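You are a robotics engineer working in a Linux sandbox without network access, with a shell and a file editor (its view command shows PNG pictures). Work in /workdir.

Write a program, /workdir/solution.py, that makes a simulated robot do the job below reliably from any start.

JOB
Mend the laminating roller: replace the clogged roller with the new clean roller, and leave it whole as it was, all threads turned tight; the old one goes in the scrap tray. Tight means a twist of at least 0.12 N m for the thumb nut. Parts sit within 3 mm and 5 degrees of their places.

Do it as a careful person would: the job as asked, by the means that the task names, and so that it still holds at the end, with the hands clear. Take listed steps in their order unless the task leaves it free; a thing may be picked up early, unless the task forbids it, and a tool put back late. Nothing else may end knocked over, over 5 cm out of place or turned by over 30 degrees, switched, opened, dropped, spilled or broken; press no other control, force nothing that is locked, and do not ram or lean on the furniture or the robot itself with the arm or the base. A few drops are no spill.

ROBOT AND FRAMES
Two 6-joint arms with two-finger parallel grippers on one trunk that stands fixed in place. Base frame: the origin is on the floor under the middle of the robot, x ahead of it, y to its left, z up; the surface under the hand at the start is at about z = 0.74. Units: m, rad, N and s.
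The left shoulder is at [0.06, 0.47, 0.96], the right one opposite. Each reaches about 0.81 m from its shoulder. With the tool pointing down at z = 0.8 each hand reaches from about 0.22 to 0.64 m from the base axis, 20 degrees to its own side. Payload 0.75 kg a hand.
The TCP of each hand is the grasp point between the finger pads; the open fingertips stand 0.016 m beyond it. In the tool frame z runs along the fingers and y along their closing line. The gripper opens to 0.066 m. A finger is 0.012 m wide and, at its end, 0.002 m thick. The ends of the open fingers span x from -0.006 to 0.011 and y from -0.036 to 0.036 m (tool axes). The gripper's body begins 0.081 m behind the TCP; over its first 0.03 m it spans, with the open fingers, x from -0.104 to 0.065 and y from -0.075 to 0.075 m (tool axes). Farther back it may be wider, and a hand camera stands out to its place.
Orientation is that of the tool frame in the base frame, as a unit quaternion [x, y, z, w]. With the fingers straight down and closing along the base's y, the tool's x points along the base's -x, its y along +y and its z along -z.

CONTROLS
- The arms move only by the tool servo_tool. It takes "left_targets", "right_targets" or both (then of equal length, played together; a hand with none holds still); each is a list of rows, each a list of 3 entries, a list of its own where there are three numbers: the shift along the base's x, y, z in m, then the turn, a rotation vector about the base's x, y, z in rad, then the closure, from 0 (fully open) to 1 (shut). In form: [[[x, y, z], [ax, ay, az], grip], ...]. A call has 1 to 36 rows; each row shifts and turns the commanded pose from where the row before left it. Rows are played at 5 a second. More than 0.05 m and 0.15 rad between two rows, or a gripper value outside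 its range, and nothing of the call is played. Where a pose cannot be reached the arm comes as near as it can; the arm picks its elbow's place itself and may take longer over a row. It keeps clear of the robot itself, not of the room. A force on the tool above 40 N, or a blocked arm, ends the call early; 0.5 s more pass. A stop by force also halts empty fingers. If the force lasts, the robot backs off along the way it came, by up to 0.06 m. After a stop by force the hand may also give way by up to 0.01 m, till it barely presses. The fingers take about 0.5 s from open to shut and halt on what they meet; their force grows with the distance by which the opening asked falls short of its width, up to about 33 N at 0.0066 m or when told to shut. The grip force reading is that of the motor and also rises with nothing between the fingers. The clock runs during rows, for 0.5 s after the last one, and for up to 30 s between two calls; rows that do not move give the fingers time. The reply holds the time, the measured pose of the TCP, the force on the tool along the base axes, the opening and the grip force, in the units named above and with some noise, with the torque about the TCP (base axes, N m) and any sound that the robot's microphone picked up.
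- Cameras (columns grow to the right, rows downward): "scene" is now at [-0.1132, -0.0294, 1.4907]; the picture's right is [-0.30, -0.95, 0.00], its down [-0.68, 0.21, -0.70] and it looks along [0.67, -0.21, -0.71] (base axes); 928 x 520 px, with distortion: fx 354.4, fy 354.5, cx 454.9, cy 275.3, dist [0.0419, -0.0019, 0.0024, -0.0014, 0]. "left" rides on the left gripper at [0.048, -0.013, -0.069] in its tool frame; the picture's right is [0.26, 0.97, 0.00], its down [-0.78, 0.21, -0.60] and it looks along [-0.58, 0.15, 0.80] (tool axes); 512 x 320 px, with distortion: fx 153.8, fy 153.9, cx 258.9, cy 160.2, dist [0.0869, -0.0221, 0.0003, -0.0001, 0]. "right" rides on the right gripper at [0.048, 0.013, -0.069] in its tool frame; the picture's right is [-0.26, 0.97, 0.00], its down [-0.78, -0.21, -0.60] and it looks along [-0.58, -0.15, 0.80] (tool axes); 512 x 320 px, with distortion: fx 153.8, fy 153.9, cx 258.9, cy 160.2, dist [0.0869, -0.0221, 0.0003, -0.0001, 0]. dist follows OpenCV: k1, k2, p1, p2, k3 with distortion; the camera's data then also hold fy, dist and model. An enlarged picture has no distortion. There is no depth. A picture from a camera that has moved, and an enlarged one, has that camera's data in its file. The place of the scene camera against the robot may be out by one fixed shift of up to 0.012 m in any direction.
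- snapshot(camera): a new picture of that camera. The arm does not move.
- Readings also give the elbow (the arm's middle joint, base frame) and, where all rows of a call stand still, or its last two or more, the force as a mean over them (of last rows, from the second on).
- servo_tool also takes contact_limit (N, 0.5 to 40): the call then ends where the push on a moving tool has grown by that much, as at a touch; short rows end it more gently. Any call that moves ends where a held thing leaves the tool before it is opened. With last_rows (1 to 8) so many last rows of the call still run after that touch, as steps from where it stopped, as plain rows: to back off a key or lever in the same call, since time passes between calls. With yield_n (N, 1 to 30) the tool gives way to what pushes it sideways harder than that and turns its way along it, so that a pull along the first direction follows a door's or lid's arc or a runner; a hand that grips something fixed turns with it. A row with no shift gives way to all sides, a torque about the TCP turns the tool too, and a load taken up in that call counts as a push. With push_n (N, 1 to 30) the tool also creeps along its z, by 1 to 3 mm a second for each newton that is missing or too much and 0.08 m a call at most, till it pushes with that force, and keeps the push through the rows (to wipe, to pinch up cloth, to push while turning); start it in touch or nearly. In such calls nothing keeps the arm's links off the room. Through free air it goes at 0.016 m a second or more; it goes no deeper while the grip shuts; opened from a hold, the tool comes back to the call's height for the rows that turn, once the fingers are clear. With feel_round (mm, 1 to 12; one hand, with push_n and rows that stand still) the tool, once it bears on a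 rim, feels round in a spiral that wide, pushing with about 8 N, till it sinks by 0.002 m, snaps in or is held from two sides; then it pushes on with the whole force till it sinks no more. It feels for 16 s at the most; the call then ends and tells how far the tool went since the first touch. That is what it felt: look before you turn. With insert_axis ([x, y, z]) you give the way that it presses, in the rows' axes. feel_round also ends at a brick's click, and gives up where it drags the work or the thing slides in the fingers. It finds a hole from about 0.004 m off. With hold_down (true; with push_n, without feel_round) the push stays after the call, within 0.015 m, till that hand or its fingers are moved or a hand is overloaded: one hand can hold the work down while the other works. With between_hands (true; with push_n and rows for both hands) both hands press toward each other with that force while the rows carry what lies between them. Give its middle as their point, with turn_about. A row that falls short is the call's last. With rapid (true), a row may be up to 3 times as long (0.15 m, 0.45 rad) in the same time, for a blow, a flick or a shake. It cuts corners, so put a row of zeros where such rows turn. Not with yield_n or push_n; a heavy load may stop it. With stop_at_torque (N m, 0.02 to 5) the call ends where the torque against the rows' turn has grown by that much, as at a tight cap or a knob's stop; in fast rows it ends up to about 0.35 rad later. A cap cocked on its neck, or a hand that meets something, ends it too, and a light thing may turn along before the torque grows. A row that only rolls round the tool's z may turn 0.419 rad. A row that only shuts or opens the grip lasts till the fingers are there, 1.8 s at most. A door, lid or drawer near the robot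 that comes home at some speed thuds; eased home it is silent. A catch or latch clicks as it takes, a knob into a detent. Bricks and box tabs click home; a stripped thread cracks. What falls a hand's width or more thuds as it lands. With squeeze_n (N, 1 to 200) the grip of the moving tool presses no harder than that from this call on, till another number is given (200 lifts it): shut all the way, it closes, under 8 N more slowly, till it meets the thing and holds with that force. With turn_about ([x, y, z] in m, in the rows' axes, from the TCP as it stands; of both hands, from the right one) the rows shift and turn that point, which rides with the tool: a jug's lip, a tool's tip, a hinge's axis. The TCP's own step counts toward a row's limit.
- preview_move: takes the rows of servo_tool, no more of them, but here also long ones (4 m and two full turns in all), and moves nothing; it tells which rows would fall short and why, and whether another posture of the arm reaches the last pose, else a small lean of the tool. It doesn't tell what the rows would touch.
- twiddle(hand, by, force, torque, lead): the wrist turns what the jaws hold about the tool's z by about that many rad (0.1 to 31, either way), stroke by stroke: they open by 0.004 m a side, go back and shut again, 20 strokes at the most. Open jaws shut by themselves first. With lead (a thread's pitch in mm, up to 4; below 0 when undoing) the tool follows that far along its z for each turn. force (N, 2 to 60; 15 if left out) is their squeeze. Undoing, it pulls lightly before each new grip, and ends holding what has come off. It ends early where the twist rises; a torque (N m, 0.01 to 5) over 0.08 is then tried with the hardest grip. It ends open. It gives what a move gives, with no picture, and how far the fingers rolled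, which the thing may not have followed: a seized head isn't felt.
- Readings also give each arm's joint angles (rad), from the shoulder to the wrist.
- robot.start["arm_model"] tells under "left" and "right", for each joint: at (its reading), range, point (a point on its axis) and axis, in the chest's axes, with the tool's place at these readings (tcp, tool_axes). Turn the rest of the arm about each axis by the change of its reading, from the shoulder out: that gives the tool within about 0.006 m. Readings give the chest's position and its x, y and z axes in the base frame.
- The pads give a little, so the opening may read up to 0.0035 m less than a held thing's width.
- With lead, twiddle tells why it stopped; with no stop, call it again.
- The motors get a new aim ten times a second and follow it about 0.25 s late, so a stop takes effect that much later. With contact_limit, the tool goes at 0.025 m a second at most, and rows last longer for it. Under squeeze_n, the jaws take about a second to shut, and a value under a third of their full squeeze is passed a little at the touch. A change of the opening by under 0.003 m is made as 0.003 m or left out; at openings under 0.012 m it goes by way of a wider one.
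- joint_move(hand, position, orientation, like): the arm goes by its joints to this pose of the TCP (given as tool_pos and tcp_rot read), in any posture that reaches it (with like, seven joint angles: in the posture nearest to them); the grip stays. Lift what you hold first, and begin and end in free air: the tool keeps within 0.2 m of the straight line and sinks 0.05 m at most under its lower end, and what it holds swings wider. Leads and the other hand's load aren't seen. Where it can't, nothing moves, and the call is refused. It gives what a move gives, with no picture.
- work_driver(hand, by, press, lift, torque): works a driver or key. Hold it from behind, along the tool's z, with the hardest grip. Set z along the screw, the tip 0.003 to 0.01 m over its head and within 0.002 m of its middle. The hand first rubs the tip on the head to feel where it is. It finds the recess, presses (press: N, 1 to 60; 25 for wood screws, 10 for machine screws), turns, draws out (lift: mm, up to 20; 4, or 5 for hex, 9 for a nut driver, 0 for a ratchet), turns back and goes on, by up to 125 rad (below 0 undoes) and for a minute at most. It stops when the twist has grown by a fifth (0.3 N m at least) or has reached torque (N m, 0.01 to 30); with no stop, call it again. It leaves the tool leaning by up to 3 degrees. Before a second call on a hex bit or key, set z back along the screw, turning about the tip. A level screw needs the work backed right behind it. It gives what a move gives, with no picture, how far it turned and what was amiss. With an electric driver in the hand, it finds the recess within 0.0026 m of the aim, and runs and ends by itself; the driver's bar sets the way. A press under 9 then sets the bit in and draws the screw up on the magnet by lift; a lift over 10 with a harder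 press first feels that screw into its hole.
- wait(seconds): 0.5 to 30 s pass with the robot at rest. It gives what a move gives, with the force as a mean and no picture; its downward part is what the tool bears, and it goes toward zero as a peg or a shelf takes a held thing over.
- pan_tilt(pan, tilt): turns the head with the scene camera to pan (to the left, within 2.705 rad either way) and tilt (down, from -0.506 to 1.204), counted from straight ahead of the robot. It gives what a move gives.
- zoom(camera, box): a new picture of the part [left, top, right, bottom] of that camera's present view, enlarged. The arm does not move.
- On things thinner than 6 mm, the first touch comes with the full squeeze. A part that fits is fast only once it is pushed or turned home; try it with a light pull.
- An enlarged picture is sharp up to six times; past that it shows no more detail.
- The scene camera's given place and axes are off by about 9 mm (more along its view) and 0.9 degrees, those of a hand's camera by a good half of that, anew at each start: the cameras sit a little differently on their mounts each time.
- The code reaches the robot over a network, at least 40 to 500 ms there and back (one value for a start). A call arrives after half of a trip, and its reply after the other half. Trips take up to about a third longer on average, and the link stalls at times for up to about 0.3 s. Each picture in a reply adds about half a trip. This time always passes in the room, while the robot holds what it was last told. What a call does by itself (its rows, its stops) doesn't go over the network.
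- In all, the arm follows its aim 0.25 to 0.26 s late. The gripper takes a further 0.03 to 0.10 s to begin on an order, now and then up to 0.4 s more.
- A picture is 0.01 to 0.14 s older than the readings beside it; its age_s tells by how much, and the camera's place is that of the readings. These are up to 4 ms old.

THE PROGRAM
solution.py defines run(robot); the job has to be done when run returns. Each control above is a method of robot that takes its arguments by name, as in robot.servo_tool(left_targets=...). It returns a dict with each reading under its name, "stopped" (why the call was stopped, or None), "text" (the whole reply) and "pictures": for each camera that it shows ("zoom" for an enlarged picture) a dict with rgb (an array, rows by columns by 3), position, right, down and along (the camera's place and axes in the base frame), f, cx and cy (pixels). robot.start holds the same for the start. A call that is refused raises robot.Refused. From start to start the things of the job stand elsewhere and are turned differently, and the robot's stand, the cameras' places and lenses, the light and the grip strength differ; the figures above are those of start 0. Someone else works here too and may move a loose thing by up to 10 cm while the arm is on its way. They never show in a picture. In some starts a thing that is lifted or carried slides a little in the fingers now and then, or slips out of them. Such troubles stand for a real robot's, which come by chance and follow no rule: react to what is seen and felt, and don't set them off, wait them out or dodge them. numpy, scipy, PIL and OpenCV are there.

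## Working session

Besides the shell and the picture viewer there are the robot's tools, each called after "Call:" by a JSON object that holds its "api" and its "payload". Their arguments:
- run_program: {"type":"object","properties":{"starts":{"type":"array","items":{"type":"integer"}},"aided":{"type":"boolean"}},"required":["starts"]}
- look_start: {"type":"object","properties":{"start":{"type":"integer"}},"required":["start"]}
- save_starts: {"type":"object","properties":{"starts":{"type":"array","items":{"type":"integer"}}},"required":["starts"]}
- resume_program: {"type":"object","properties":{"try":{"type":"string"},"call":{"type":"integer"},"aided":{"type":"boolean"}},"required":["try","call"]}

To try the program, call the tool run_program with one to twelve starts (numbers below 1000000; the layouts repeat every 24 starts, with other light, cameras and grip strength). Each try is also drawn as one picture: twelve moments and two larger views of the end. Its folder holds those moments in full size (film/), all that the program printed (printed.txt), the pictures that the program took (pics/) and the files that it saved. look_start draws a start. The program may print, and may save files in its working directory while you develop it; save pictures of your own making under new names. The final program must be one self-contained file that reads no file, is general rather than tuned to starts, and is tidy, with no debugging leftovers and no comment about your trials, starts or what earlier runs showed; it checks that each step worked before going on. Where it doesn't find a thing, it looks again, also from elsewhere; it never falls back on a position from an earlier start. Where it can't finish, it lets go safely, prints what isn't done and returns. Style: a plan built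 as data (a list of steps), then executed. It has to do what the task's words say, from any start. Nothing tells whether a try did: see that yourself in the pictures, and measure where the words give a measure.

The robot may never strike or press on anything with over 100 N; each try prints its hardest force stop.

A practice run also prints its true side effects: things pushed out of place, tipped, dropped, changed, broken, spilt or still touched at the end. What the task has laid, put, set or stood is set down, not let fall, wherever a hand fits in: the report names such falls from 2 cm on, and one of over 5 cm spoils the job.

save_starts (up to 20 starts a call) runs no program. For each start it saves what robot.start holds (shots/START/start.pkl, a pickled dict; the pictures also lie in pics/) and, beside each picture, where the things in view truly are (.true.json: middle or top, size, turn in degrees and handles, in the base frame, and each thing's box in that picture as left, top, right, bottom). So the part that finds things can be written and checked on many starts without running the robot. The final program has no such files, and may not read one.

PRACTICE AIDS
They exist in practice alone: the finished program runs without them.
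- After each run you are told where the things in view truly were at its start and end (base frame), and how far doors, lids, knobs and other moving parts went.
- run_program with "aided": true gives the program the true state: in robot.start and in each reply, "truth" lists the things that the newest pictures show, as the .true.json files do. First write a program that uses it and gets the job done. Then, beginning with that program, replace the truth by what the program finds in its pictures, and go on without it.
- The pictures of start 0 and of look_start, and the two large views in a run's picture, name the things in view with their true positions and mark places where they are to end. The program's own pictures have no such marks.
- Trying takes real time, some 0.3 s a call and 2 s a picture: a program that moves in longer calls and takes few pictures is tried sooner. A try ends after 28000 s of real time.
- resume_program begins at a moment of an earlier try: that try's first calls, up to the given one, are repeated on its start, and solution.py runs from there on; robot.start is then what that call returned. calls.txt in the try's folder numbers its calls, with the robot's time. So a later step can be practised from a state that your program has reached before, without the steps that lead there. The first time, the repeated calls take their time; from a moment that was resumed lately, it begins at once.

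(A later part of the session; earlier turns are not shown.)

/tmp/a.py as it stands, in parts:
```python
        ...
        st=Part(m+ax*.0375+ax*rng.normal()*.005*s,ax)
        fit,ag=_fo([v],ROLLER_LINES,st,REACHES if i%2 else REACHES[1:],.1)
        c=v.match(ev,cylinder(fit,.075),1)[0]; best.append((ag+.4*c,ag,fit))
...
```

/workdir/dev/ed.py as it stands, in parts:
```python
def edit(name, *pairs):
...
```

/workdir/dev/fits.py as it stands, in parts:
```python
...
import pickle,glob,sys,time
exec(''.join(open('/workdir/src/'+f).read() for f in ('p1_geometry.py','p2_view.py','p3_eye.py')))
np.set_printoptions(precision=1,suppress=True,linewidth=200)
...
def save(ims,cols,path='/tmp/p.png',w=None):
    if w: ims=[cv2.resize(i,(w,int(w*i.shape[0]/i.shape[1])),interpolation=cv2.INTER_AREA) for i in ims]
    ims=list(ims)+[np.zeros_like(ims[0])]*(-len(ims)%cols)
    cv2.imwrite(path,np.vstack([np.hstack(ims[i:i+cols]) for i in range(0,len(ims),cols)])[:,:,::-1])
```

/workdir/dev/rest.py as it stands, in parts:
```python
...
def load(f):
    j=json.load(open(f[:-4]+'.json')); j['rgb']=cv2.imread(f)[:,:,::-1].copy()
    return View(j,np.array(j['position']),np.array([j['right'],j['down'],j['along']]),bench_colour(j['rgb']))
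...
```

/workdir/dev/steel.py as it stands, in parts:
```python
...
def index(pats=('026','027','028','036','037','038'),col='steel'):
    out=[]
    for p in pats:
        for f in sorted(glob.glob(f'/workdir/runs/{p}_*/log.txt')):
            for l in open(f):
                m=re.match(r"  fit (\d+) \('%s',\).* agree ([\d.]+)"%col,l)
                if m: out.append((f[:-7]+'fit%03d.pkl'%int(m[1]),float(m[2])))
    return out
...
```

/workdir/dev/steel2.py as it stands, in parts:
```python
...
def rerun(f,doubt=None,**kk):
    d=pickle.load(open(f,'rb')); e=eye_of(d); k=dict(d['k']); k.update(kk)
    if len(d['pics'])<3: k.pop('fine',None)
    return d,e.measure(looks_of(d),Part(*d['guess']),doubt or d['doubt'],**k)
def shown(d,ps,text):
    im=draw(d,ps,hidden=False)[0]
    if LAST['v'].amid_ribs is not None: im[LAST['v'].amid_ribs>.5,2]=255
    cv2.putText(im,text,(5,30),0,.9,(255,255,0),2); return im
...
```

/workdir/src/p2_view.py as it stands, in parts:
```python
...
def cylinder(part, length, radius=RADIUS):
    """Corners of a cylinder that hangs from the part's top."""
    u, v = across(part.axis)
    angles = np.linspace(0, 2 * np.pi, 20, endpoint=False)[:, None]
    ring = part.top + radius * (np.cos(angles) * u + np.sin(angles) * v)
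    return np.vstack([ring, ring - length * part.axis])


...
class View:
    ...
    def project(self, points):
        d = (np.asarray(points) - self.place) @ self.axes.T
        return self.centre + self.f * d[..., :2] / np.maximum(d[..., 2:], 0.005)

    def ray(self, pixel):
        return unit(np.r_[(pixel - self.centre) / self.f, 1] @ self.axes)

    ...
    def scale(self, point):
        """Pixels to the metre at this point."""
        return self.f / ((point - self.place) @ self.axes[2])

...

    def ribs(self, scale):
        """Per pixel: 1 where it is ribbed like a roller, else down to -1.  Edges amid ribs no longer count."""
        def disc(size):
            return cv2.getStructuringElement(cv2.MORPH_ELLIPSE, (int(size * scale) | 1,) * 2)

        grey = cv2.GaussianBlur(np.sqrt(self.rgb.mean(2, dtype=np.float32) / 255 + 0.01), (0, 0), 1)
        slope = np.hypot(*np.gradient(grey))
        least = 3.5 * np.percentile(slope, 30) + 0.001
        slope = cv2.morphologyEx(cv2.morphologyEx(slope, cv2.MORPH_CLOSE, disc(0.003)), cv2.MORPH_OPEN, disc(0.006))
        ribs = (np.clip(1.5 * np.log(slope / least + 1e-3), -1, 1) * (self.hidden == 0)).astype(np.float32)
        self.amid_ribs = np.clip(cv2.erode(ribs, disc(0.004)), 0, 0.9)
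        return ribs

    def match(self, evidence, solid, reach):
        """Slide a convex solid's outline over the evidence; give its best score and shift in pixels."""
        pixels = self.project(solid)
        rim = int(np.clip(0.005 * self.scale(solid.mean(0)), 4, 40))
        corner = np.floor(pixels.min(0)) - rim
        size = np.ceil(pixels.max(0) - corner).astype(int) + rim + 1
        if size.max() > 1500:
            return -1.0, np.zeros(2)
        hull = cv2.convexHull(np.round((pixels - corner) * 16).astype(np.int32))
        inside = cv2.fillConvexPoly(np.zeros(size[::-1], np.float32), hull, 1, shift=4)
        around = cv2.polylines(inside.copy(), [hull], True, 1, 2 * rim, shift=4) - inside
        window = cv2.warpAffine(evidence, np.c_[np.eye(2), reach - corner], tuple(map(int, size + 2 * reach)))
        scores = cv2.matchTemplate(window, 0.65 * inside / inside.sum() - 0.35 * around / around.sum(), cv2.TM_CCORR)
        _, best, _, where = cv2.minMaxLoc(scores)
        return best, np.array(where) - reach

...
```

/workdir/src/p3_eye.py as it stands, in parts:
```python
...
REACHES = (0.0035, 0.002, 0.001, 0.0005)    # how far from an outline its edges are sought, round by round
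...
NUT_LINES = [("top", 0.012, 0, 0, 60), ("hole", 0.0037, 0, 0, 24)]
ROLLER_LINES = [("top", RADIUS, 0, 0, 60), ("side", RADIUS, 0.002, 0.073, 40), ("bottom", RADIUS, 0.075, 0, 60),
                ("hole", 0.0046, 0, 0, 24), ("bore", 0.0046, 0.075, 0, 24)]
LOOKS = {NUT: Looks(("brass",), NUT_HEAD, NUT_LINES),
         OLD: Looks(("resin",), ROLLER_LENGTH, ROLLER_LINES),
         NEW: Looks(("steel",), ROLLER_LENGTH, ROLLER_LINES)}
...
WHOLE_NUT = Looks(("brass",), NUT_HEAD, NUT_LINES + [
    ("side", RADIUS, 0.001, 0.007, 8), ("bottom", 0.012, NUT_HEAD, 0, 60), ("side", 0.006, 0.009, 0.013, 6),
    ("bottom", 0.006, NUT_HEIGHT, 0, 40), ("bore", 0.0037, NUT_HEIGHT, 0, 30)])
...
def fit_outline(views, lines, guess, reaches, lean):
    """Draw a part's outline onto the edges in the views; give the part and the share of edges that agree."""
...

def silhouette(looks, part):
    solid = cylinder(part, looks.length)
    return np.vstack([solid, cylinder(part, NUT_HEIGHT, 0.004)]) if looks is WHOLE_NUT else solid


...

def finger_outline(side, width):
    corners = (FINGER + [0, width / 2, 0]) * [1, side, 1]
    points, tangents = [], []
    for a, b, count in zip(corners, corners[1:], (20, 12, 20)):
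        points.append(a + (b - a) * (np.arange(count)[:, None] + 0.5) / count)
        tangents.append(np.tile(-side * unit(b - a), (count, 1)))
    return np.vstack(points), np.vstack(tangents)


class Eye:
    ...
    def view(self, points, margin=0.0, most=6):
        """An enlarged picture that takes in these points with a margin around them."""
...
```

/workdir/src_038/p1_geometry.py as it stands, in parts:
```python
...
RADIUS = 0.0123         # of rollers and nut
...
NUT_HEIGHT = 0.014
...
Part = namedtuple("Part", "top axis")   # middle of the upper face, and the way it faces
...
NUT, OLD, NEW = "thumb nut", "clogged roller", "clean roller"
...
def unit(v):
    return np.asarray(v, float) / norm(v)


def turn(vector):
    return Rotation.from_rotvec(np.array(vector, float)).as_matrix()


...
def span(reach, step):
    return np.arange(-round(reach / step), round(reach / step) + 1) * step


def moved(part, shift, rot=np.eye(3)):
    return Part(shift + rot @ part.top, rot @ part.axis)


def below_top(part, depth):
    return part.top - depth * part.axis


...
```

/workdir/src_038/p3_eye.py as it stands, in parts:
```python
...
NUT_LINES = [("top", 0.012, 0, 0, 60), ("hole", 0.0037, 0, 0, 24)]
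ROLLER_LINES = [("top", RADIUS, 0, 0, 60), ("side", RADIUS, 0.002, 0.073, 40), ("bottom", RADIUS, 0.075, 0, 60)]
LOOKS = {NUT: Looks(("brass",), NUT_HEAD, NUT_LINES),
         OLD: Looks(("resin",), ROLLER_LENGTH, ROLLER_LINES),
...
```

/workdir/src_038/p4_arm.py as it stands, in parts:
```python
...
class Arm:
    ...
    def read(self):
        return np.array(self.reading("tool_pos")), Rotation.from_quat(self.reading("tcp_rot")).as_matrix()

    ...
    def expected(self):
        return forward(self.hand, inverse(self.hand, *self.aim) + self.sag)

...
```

View /tmp/p.png

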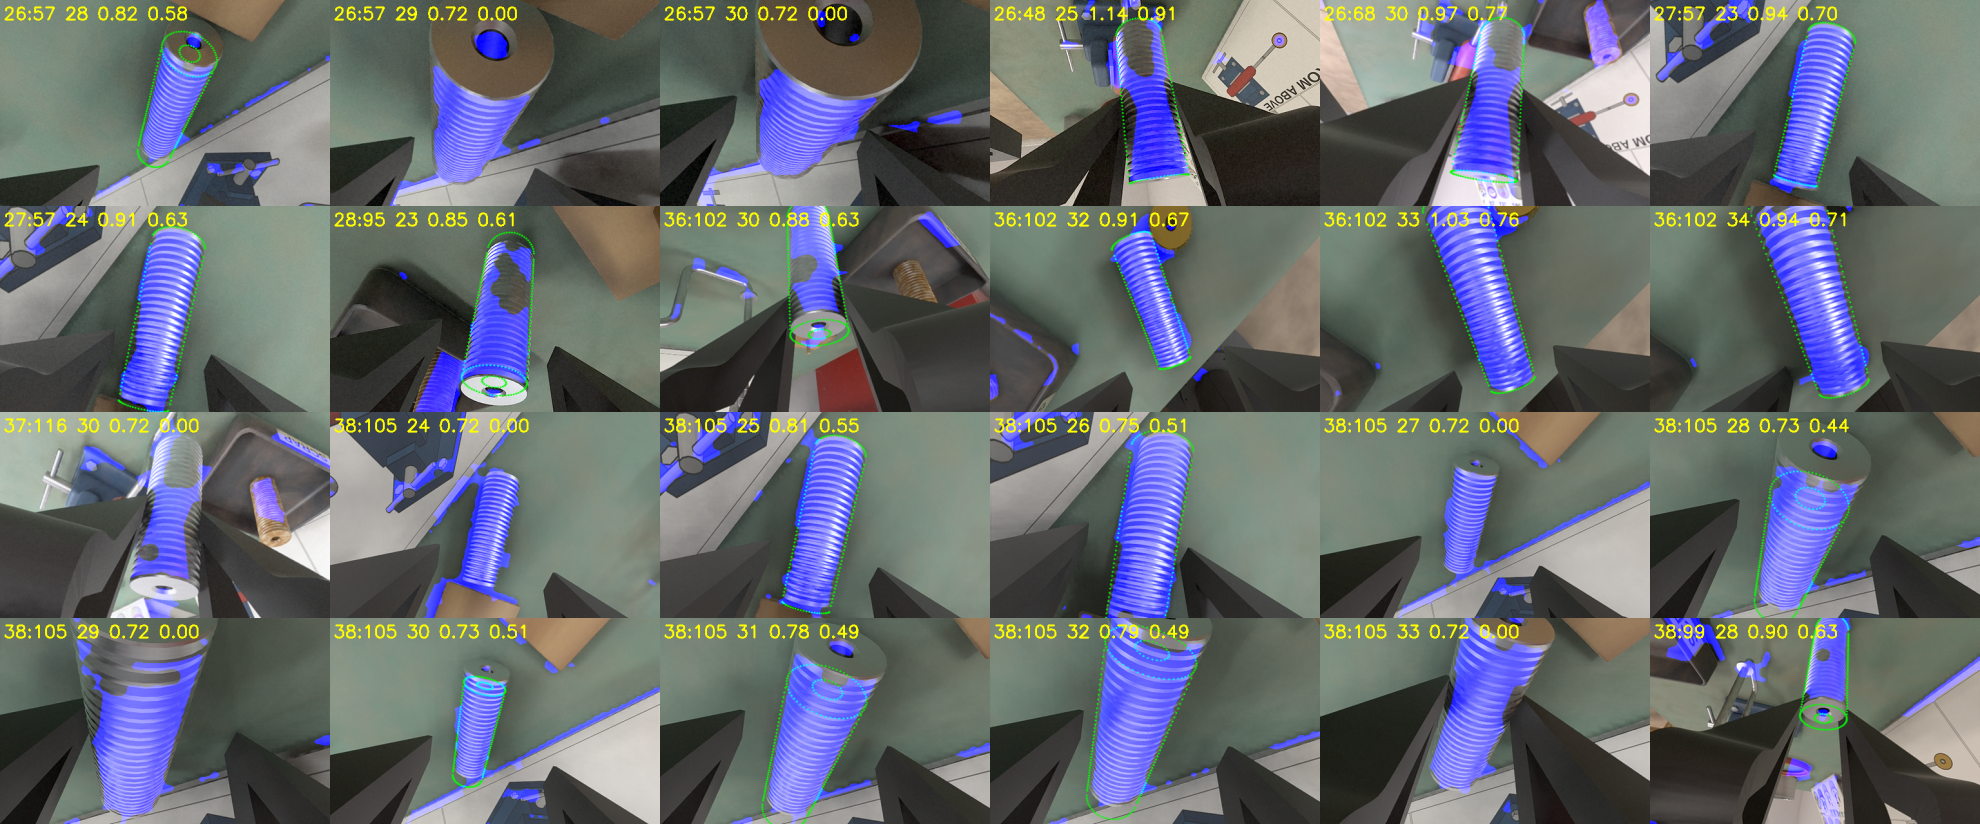

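View /tmp/q.png

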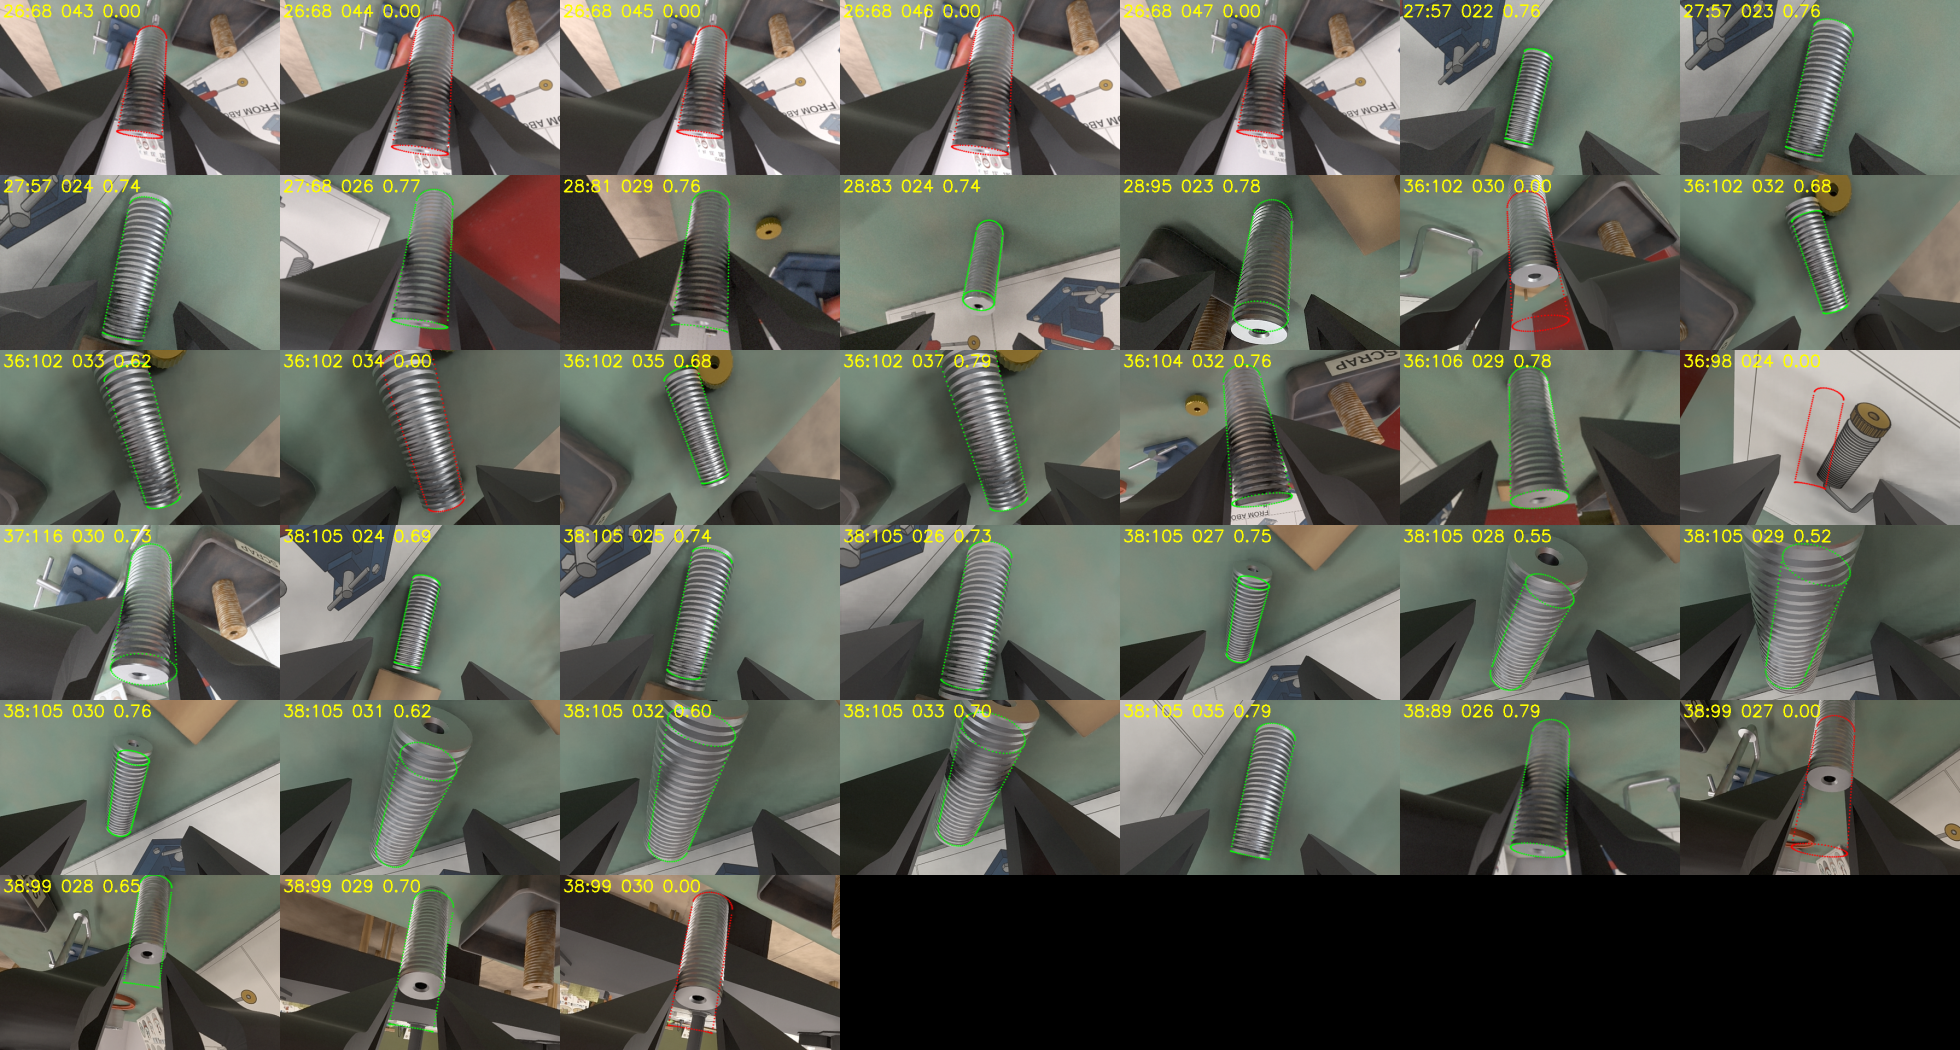

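```bash
cd /workdir; sed -i 's/fit,ag=_fo(/fit,ag=fo(/' /tmp/a.py; export OMP_NUM_THREADS=1; time (python /tmp/a.py plain & python /tmp/a.py supp; wait)
```

```text
real	2m38.067s
user	5m9.178s
sys	0m0.177s
```

View /tmp/p.png

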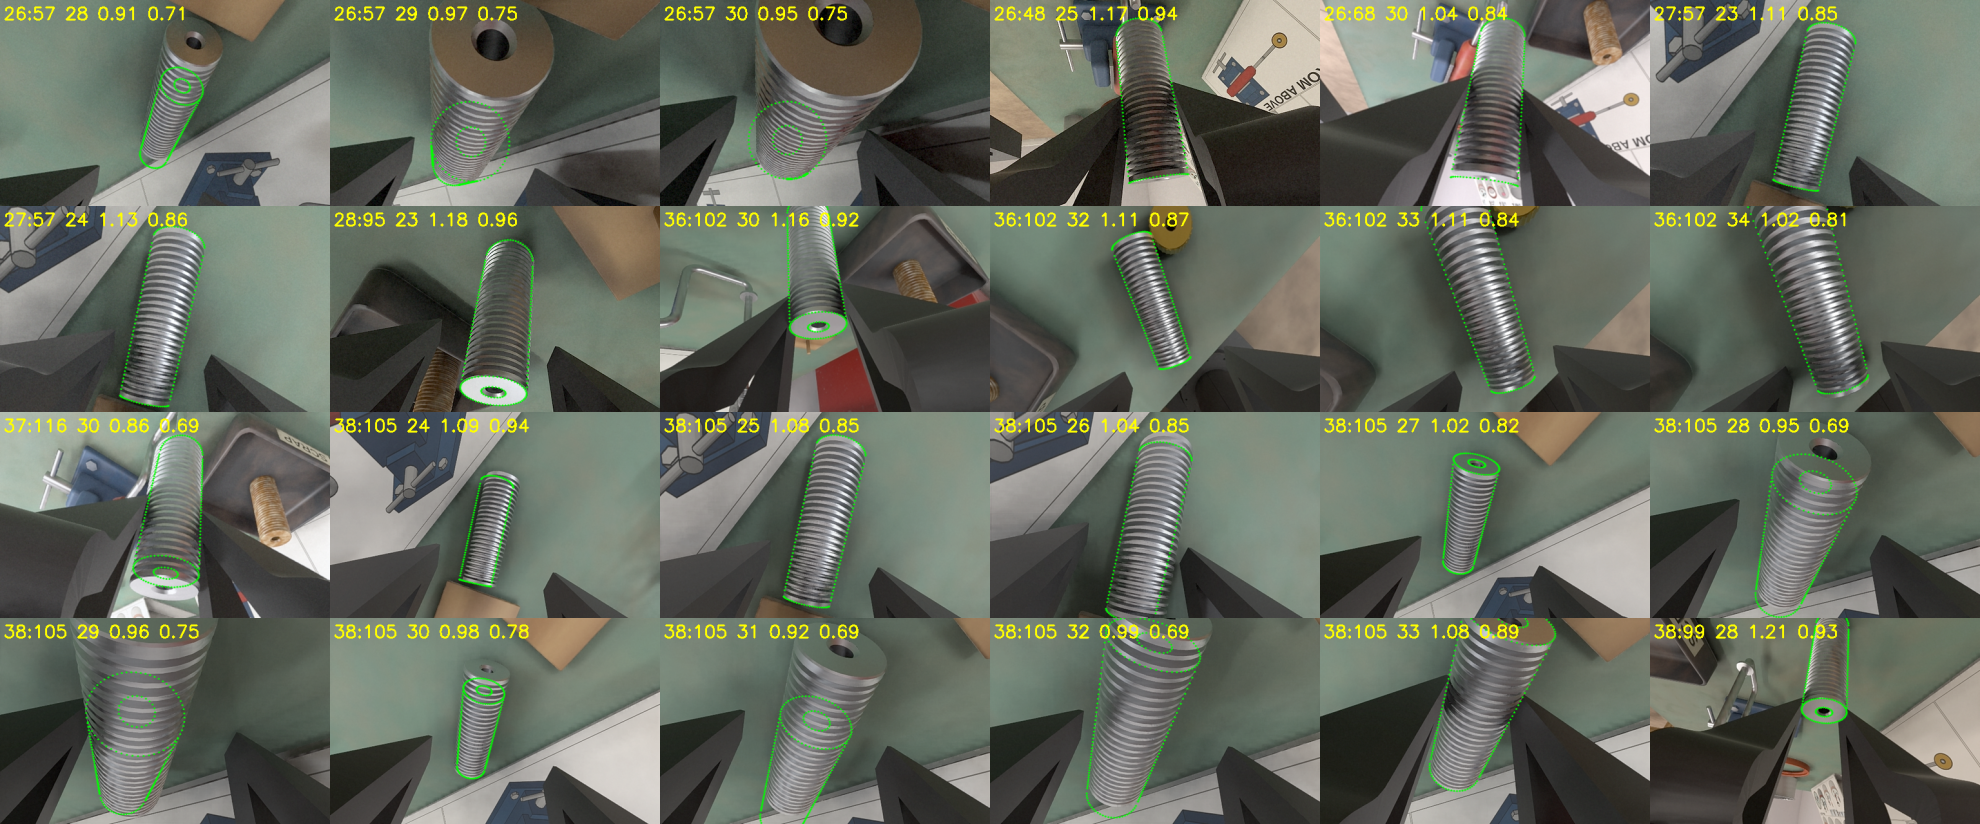

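```bash
cd /workdir; cp src_038/p2_view.py src_038/p3_eye.py src/; cat > /tmp/e.py <<'E'
exec(open('dev/ed.py').read())
edit('p2_view.py',
('''    def match(self, evidence, solid, reach):
        """Slide a convex solid's outline over the evidence; give its best score and shift in pixels."""
''','''    def ribs(self, scale):
        """Per pixel: 1 where it is ribbed like a roller at this scale, -1 where smooth, 0 where hidden."""
        grey = cv2.GaussianBlur(np.sqrt(self.rgb.mean(2, dtype=np.float32) / 255 + 0.01), (0, 0), 1)
        slope = np.hypot(*np.gradient(grey))
        least = 3.5 * np.percentile(slope, 30) + 0.001
        for operation, size in ((cv2.MORPH_CLOSE, 0.003), (cv2.MORPH_OPEN, 0.006), (cv2.MORPH_ERODE, 0.0015)):
            disc = cv2.getStructuringElement(cv2.MORPH_ELLIPSE, (int(size * scale) | 1,) * 2)
            slope = cv2.morphologyEx(slope, operation, disc)
        return (np.clip(1.5 * np.log(slope / least + 1e-3), -1, 1) * (self.hidden == 0)).astype(np.float32)

    def match(self, evidence, solid, reach, mirror=None):
        """Slide a convex solid's outline over the evidence; give its best score and shift in pixels.

        Of the solid's face that is a mirror, nothing is expected.
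        """
'''),
(('''        hull = cv2.convexHull(np.round((pixels - corner)''','''        _, best, _, where'''),'''
        def hull(points):
            return cv2.convexHull(np.round((self.project(points) - corner) * 16).astype(np.int32))

        inside = cv2.fillConvexPoly(np.zeros(size[::-1], np.float32), hull(solid), 1, shift=4)
        around = cv2.polylines(inside.copy(), [hull(solid)], True, 1, 2 * rim, shift=4) - inside
        template = 0.65 * inside / inside.sum() - 0.35 * around / around.sum()
        if mirror is not None:
            cv2.fillConvexPoly(template, hull(mirror), 0, shift=4)
        window = cv2.warpAffine(evidence, np.c_[np.eye(2), reach - corner], tuple(map(int, size + 2 * reach)))
        scores = cv2.matchTemplate(window, template, cv2.TM_CCORR)
'''))
edit('p3_eye.py',
('''ROLLER_LINES = [("top", RADIUS, 0, 0, 60), ("side", RADIUS, 0.002, 0.073, 40), ("bottom", RADIUS, 0.075, 0, 60)]
''','''ROLLER_LINES = [("top", RADIUS, 0, 0, 60), ("side", RADIUS, 0.002, 0.073, 40), ("bottom", RADIUS, 0.075, 0, 60),
                ("hole", 0.0046, 0, 0, 24), ("bore", 0.0046, 0.075, 0, 24)]
'''),
(('def silhouette(','def finger_outline'),'''def likeness(view, evidence, looks, part, reach):
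    """How well the part's silhouette covers the evidence at best within reach, and the shift that this takes."""
    solid, mirror = cylinder(part, looks.length), None
    if looks is WHOLE_NUT:
        solid = np.vstack([solid, cylinder(part, NUT_HEIGHT, 0.004)])
    elif looks is LOOKS[NEW]:
        rise = (view.place - part.top) @ part.axis
        mirror = solid[:20] if rise > 0 else solid[20:] if rise < -looks.length else None
    return view.match(evidence, solid, reach, mirror)


def best_fit(view, looks, guess, doubt, lean, swings):
    """Seek a part by its colour, then by its outline; give the merit of the best fit, and the fit or None."""
    colours, length, lines = looks
    evidence, middle = view.evidence(*colours, unsure=("tray", "other")), below_top(guess, length / 2)
    if looks is LOOKS[NEW]:
        evidence = np.maximum(evidence, view.ribs(view.scale(middle)))
    starts, nearer = [], unit(view.place - middle)
    for step, swing in product(span(doubt / 2, max(doubt / 6, 0.002)), swings):
        centre, axis = middle + step * nearer, turn(swing) @ guess.axis
        start = Part(centre + axis * length / 2, axis)
        score, shift = likeness(view, evidence, looks, start, int(doubt * view.scale(centre)))
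        found = view.place + view.ray(view.project(centre) + shift) * norm(centre - view.place)
        starts.append((score, moved(start, found - centre)))
    starts.sort(key=lambda start: -start[0])
    fits = [(0.72, None)]

    def refine(start):
        for reaches in (REACHES, REACHES[2:]):
            fit, agree = fit_outline([view], lines, start, reaches, lean)
            colour = likeness(view, evidence, looks, fit, 1)[0]
            if colour > 0 and norm(fit.top - guess.top) < 2 * doubt + 0.02:
                fits.append((agree + 0.4 * colour, fit))
        fits.sort(key=lambda fit: -fit[0])

    for count, start in enumerate([guess] + [start for _, start in starts[:30:3]]):
        if count < 4 or fits[0][0] < 1:
            refine(start)
    # A roller's outline may have caught on its ribs, so it is shaken along its axis and in depth.
    for _ in range(4 if lines is ROLLER_LINES else 0):
        merit, part = fits[0]
        if part and merit < 1.1:
            for along, step in product((-0.005, -0.0025, 0, 0.0025, 0.005), (0, 0.005)):
                refine(moved(part, along * part.axis + step * nearer))
        if fits[0][0] < merit + 0.01:
            break
    return fits[0]


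'''))
E
python /tmp/e.py
sed -i "/amid_ribs/d" dev/steel2.py
time python dev/steel2.py 0.025
```

```text
real	0m39.773s
user	0m39.500s
sys	0m0.157s
```

View /tmp/p.png

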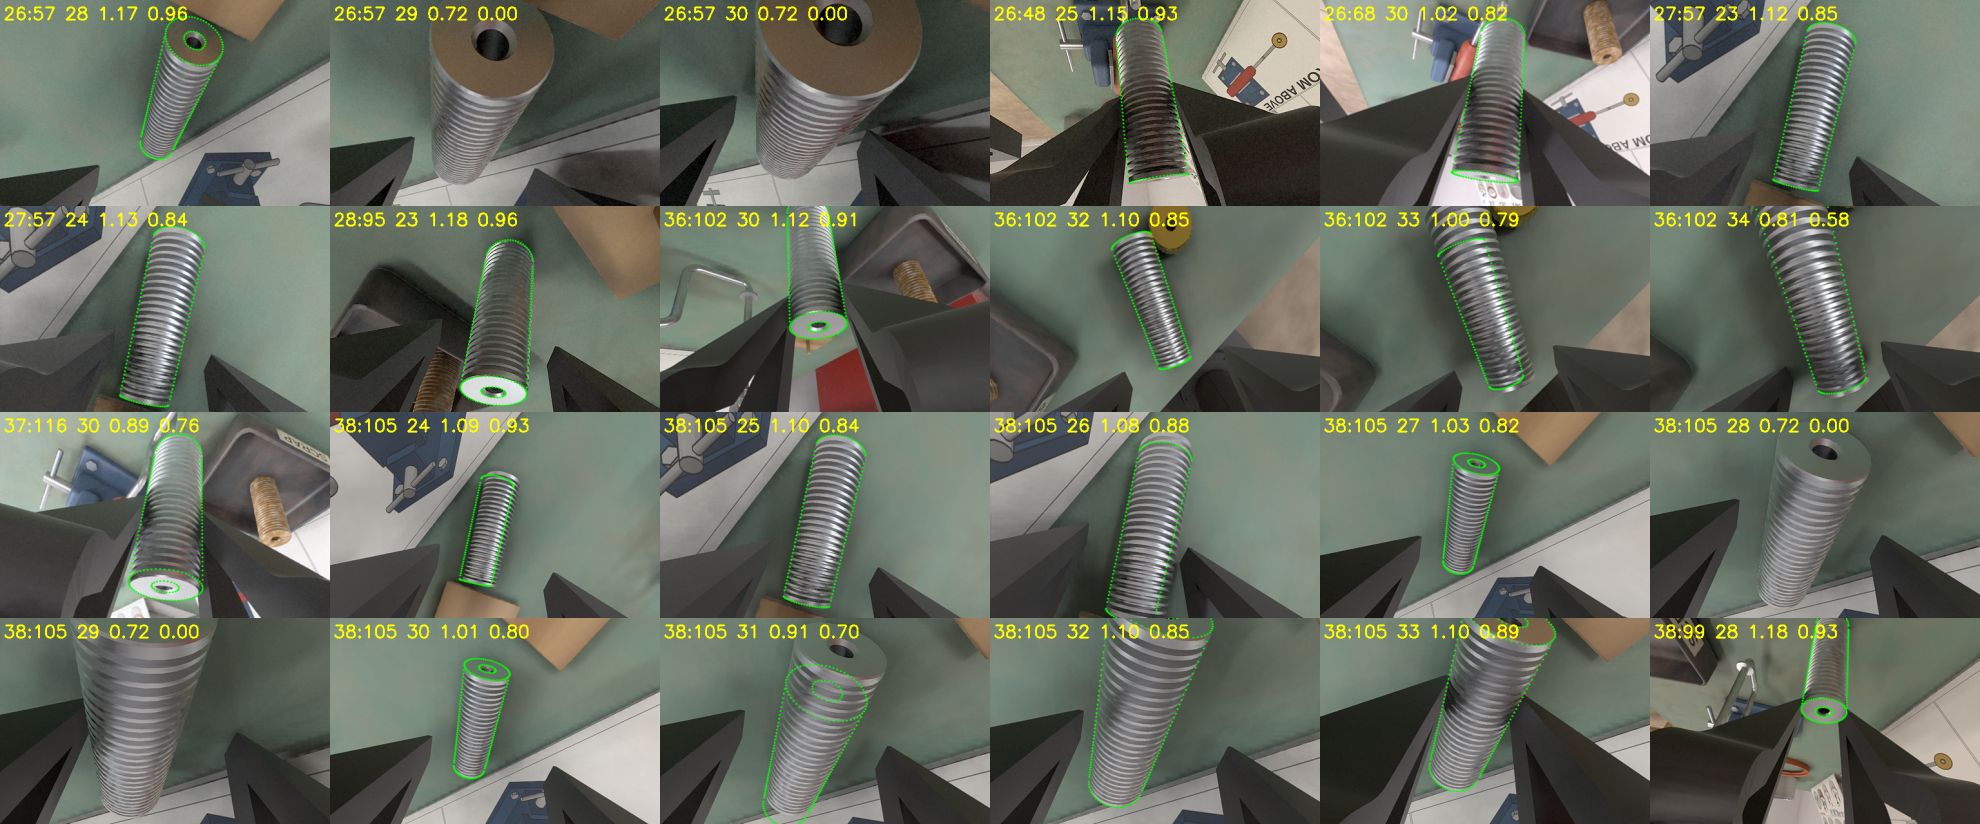

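```bash
cd /workdir; cat > /tmp/a.py <<'E'
from dev.steel2 import *
for r,n in [('038_start105',24),('038_start105',26),('036_start102',33),('036_start102',34),('038_start105',31),('027_start57',22)]:
    LAST.clear(); got=[]
    def fo2(*a):
        x=fo(*a); got.append(x); return x
    F.fit_outline=fo2
    d,p=rerun(f'runs/{r}/fit{n:03d}.pkl',.025); v=LAST['v']; g=Part(*d['guess'])
    ev=np.maximum(v.evidence('steel',unsure=('tray','other')),v.ribs(v.scale(below_top(g,.0375))))
    rows=[(a,likeness(v,ev,F.LOOKS[NEW],f,1)[0],norm(below_top(f,.0375)-v.place)*1000) for f,a in got]
    rows.sort(key=lambda x:-(x[0]+.4*x[1])); seen=[]; print(r,n)
    for a,c,z in rows:
        if all(abs(z-s)>1.5 for s in seen): seen.append(z); print('   agree %.2f colour %.2f dist %.1f'%(a,c,z))
        if len(seen)>5: break
E
python /tmp/a.py
```

```text
038_start105 24
   agree 0.93 colour 0.40 dist 159.5
   agree 0.86 colour 0.41 dist 157.3
   agree 0.82 colour 0.44 dist 162.4
   agree 0.73 colour 0.44 dist 153.8
   agree 0.60 colour 0.45 dist 151.6
   agree 0.56 colour 0.50 dist 145.0
038_start105 26
   agree 0.88 colour 0.52 dist 86.8
   agree 0.82 colour 0.48 dist 88.6
   agree 0.74 colour 0.57 dist 84.8
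   agree 0.66 colour 0.60 dist 83.1
   agree 0.67 colour 0.52 dist 93.9
   agree 0.52 colour 0.50 dist 110.2
036_start102 33
   agree 0.79 colour 0.51 dist 128.1
   agree 0.74 colour 0.48 dist 130.5
   agree 0.61 colour 0.71 dist 105.1
   agree 0.68 colour 0.51 dist 126.2
   agree 0.62 colour 0.60 dist 116.5
   agree 0.65 colour 0.48 dist 124.4
036_start102 34
   agree 0.58 colour 0.56 dist 91.4
   agree 0.57 colour 0.59 dist 102.1
   agree 0.58 colour 0.56 dist 97.8
   agree 0.56 colour 0.56 dist 95.0
   agree 0.52 colour 0.52 dist 115.7
   agree 0.46 colour 0.55 dist 105.2
038_start105 31
   agree 0.70 colour 0.54 dist 104.3
   agree 0.65 colour 0.59 dist 100.3
   agree 0.64 colour 0.58 dist 102.1
   agree 0.66 colour 0.48 dist 106.4
   agree 0.60 colour 0.61 dist 98.5
   agree 0.66 colour 0.43 dist 108.2
027_start57 22
   agree 0.88 colour 0.57 dist 173.0
   agree 0.77 colour 0.52 dist 177.8
   agree 0.60 colour 0.66 dist 158.8
   agree 0.60 colour 0.63 dist 163.9
   agree 0.41 colour 0.34 dist 176.2
```

```bash
cd /workdir; cat > dev/regress.py <<'E'
from dev.steel2 import *
from multiprocessing import Pool
cv2.setNumThreads(1)
def one(x):
    f,a=x; t=time.time(); LAST.clear(); d,p=rerun(f)
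    return f,a,d['r'],p and tuple(p),LAST['m'],time.time()-t,'behind' if d['k'].get('behind') is not None else 'fine' if d['k'].get('fine') else 'plain'
if __name__=='__main__':
    ix=index(('036','037','038'))+index(('037','038'),'resin')
    with Pool(2) as P: R=P.map(one,ix,8)
    pickle.dump(R,open('/tmp/reg.pkl','wb'))
    for kind in ('plain','fine','behind'):
        rows=[r for r in R if r[6]==kind]; both=[r for r in rows if r[2] and r[3]]
        e=np.array([[norm(r[2][0]-r[3][0]),norm(r[2][0]-.075*r[2][1]-r[3][0]+.075*r[3][1])] for r in both])*1000
        print(kind,len(rows),'lost',sum(bool(r[2]) and not r[3] for r in rows),'gained',sum(bool(r[3]) and not r[2] for r in rows),'diff pct',np.percentile(e,[50,90,97],axis=0).T.round(2).tolist(),'merit',np.percentile([r[4] for r in both],[2,10,50]).round(2).tolist(),'time %.2f'%np.mean([r[5] for r in rows]))
E
export OMP_NUM_THREADS=1; time python dev/regress.py
```

```text
plain 314 lost 2 gained 3 diff pct [[0.09, 3.5, 8.4], [0.05, 2.68, 6.39]] merit [0.93, 1.09, 1.17] time 0.53
fine 127 lost 0 gained 0 diff pct [[0.0, 2.6, 4.84], [0.0, 0.39, 3.87]] merit [0.99, 1.08, 1.14] time 0.62
behind 79 lost 0 gained 0 diff pct [[1.27, 3.26, 4.3], [1.27, 3.26, 4.32]] merit [1.04, 1.06, 1.1] time 0.80
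real	2m34.974s
user	5m1.347s
sys	0m3.877s
```

```bash
cd /workdir; cat > /tmp/a.py <<'E'
from dev.steel2 import *
R=pickle.load(open('/tmp/reg.pkl','rb')); ims=[]
def diff(r): return 99 if (r[2] is None)!=(r[3] is None) else 0 if r[2] is None else 1000*max(norm(r[2][0]-r[3][0]),norm(r[2][0]-.075*r[2][1]-r[3][0]+.075*r[3][1]))
L=[r for r in R if diff(r)>2.5 and '038_start105' not in r[0]]
print(len(L), collections.Counter((r[6],pickle.load(open(r[0],'rb'))['colours']) for r in L))
for kind,k in (('plain',12),('fine',8),('behind',4)):
    S=[r for r in L if r[6]==kind]
    for r in S[::max(1,len(S)//k)][:k]:
        d=pickle.load(open(r[0],'rb'))
        ims.append(shown(d,[r[3],r[2]],'%s %s %.1f m%.2f'%(r[0].split('/')[3][1:].replace('_start',':'),r[0][-6:-4],diff(r),r[4])))
save(ims,5,w=400)
E
python /tmp/a.py
```

```text
68 Counter({('plain', ('steel',)): 43, ('fine', ('steel',)): 12, ('behind', ('steel',)): 12, ('plain', ('resin',)): 1})
```

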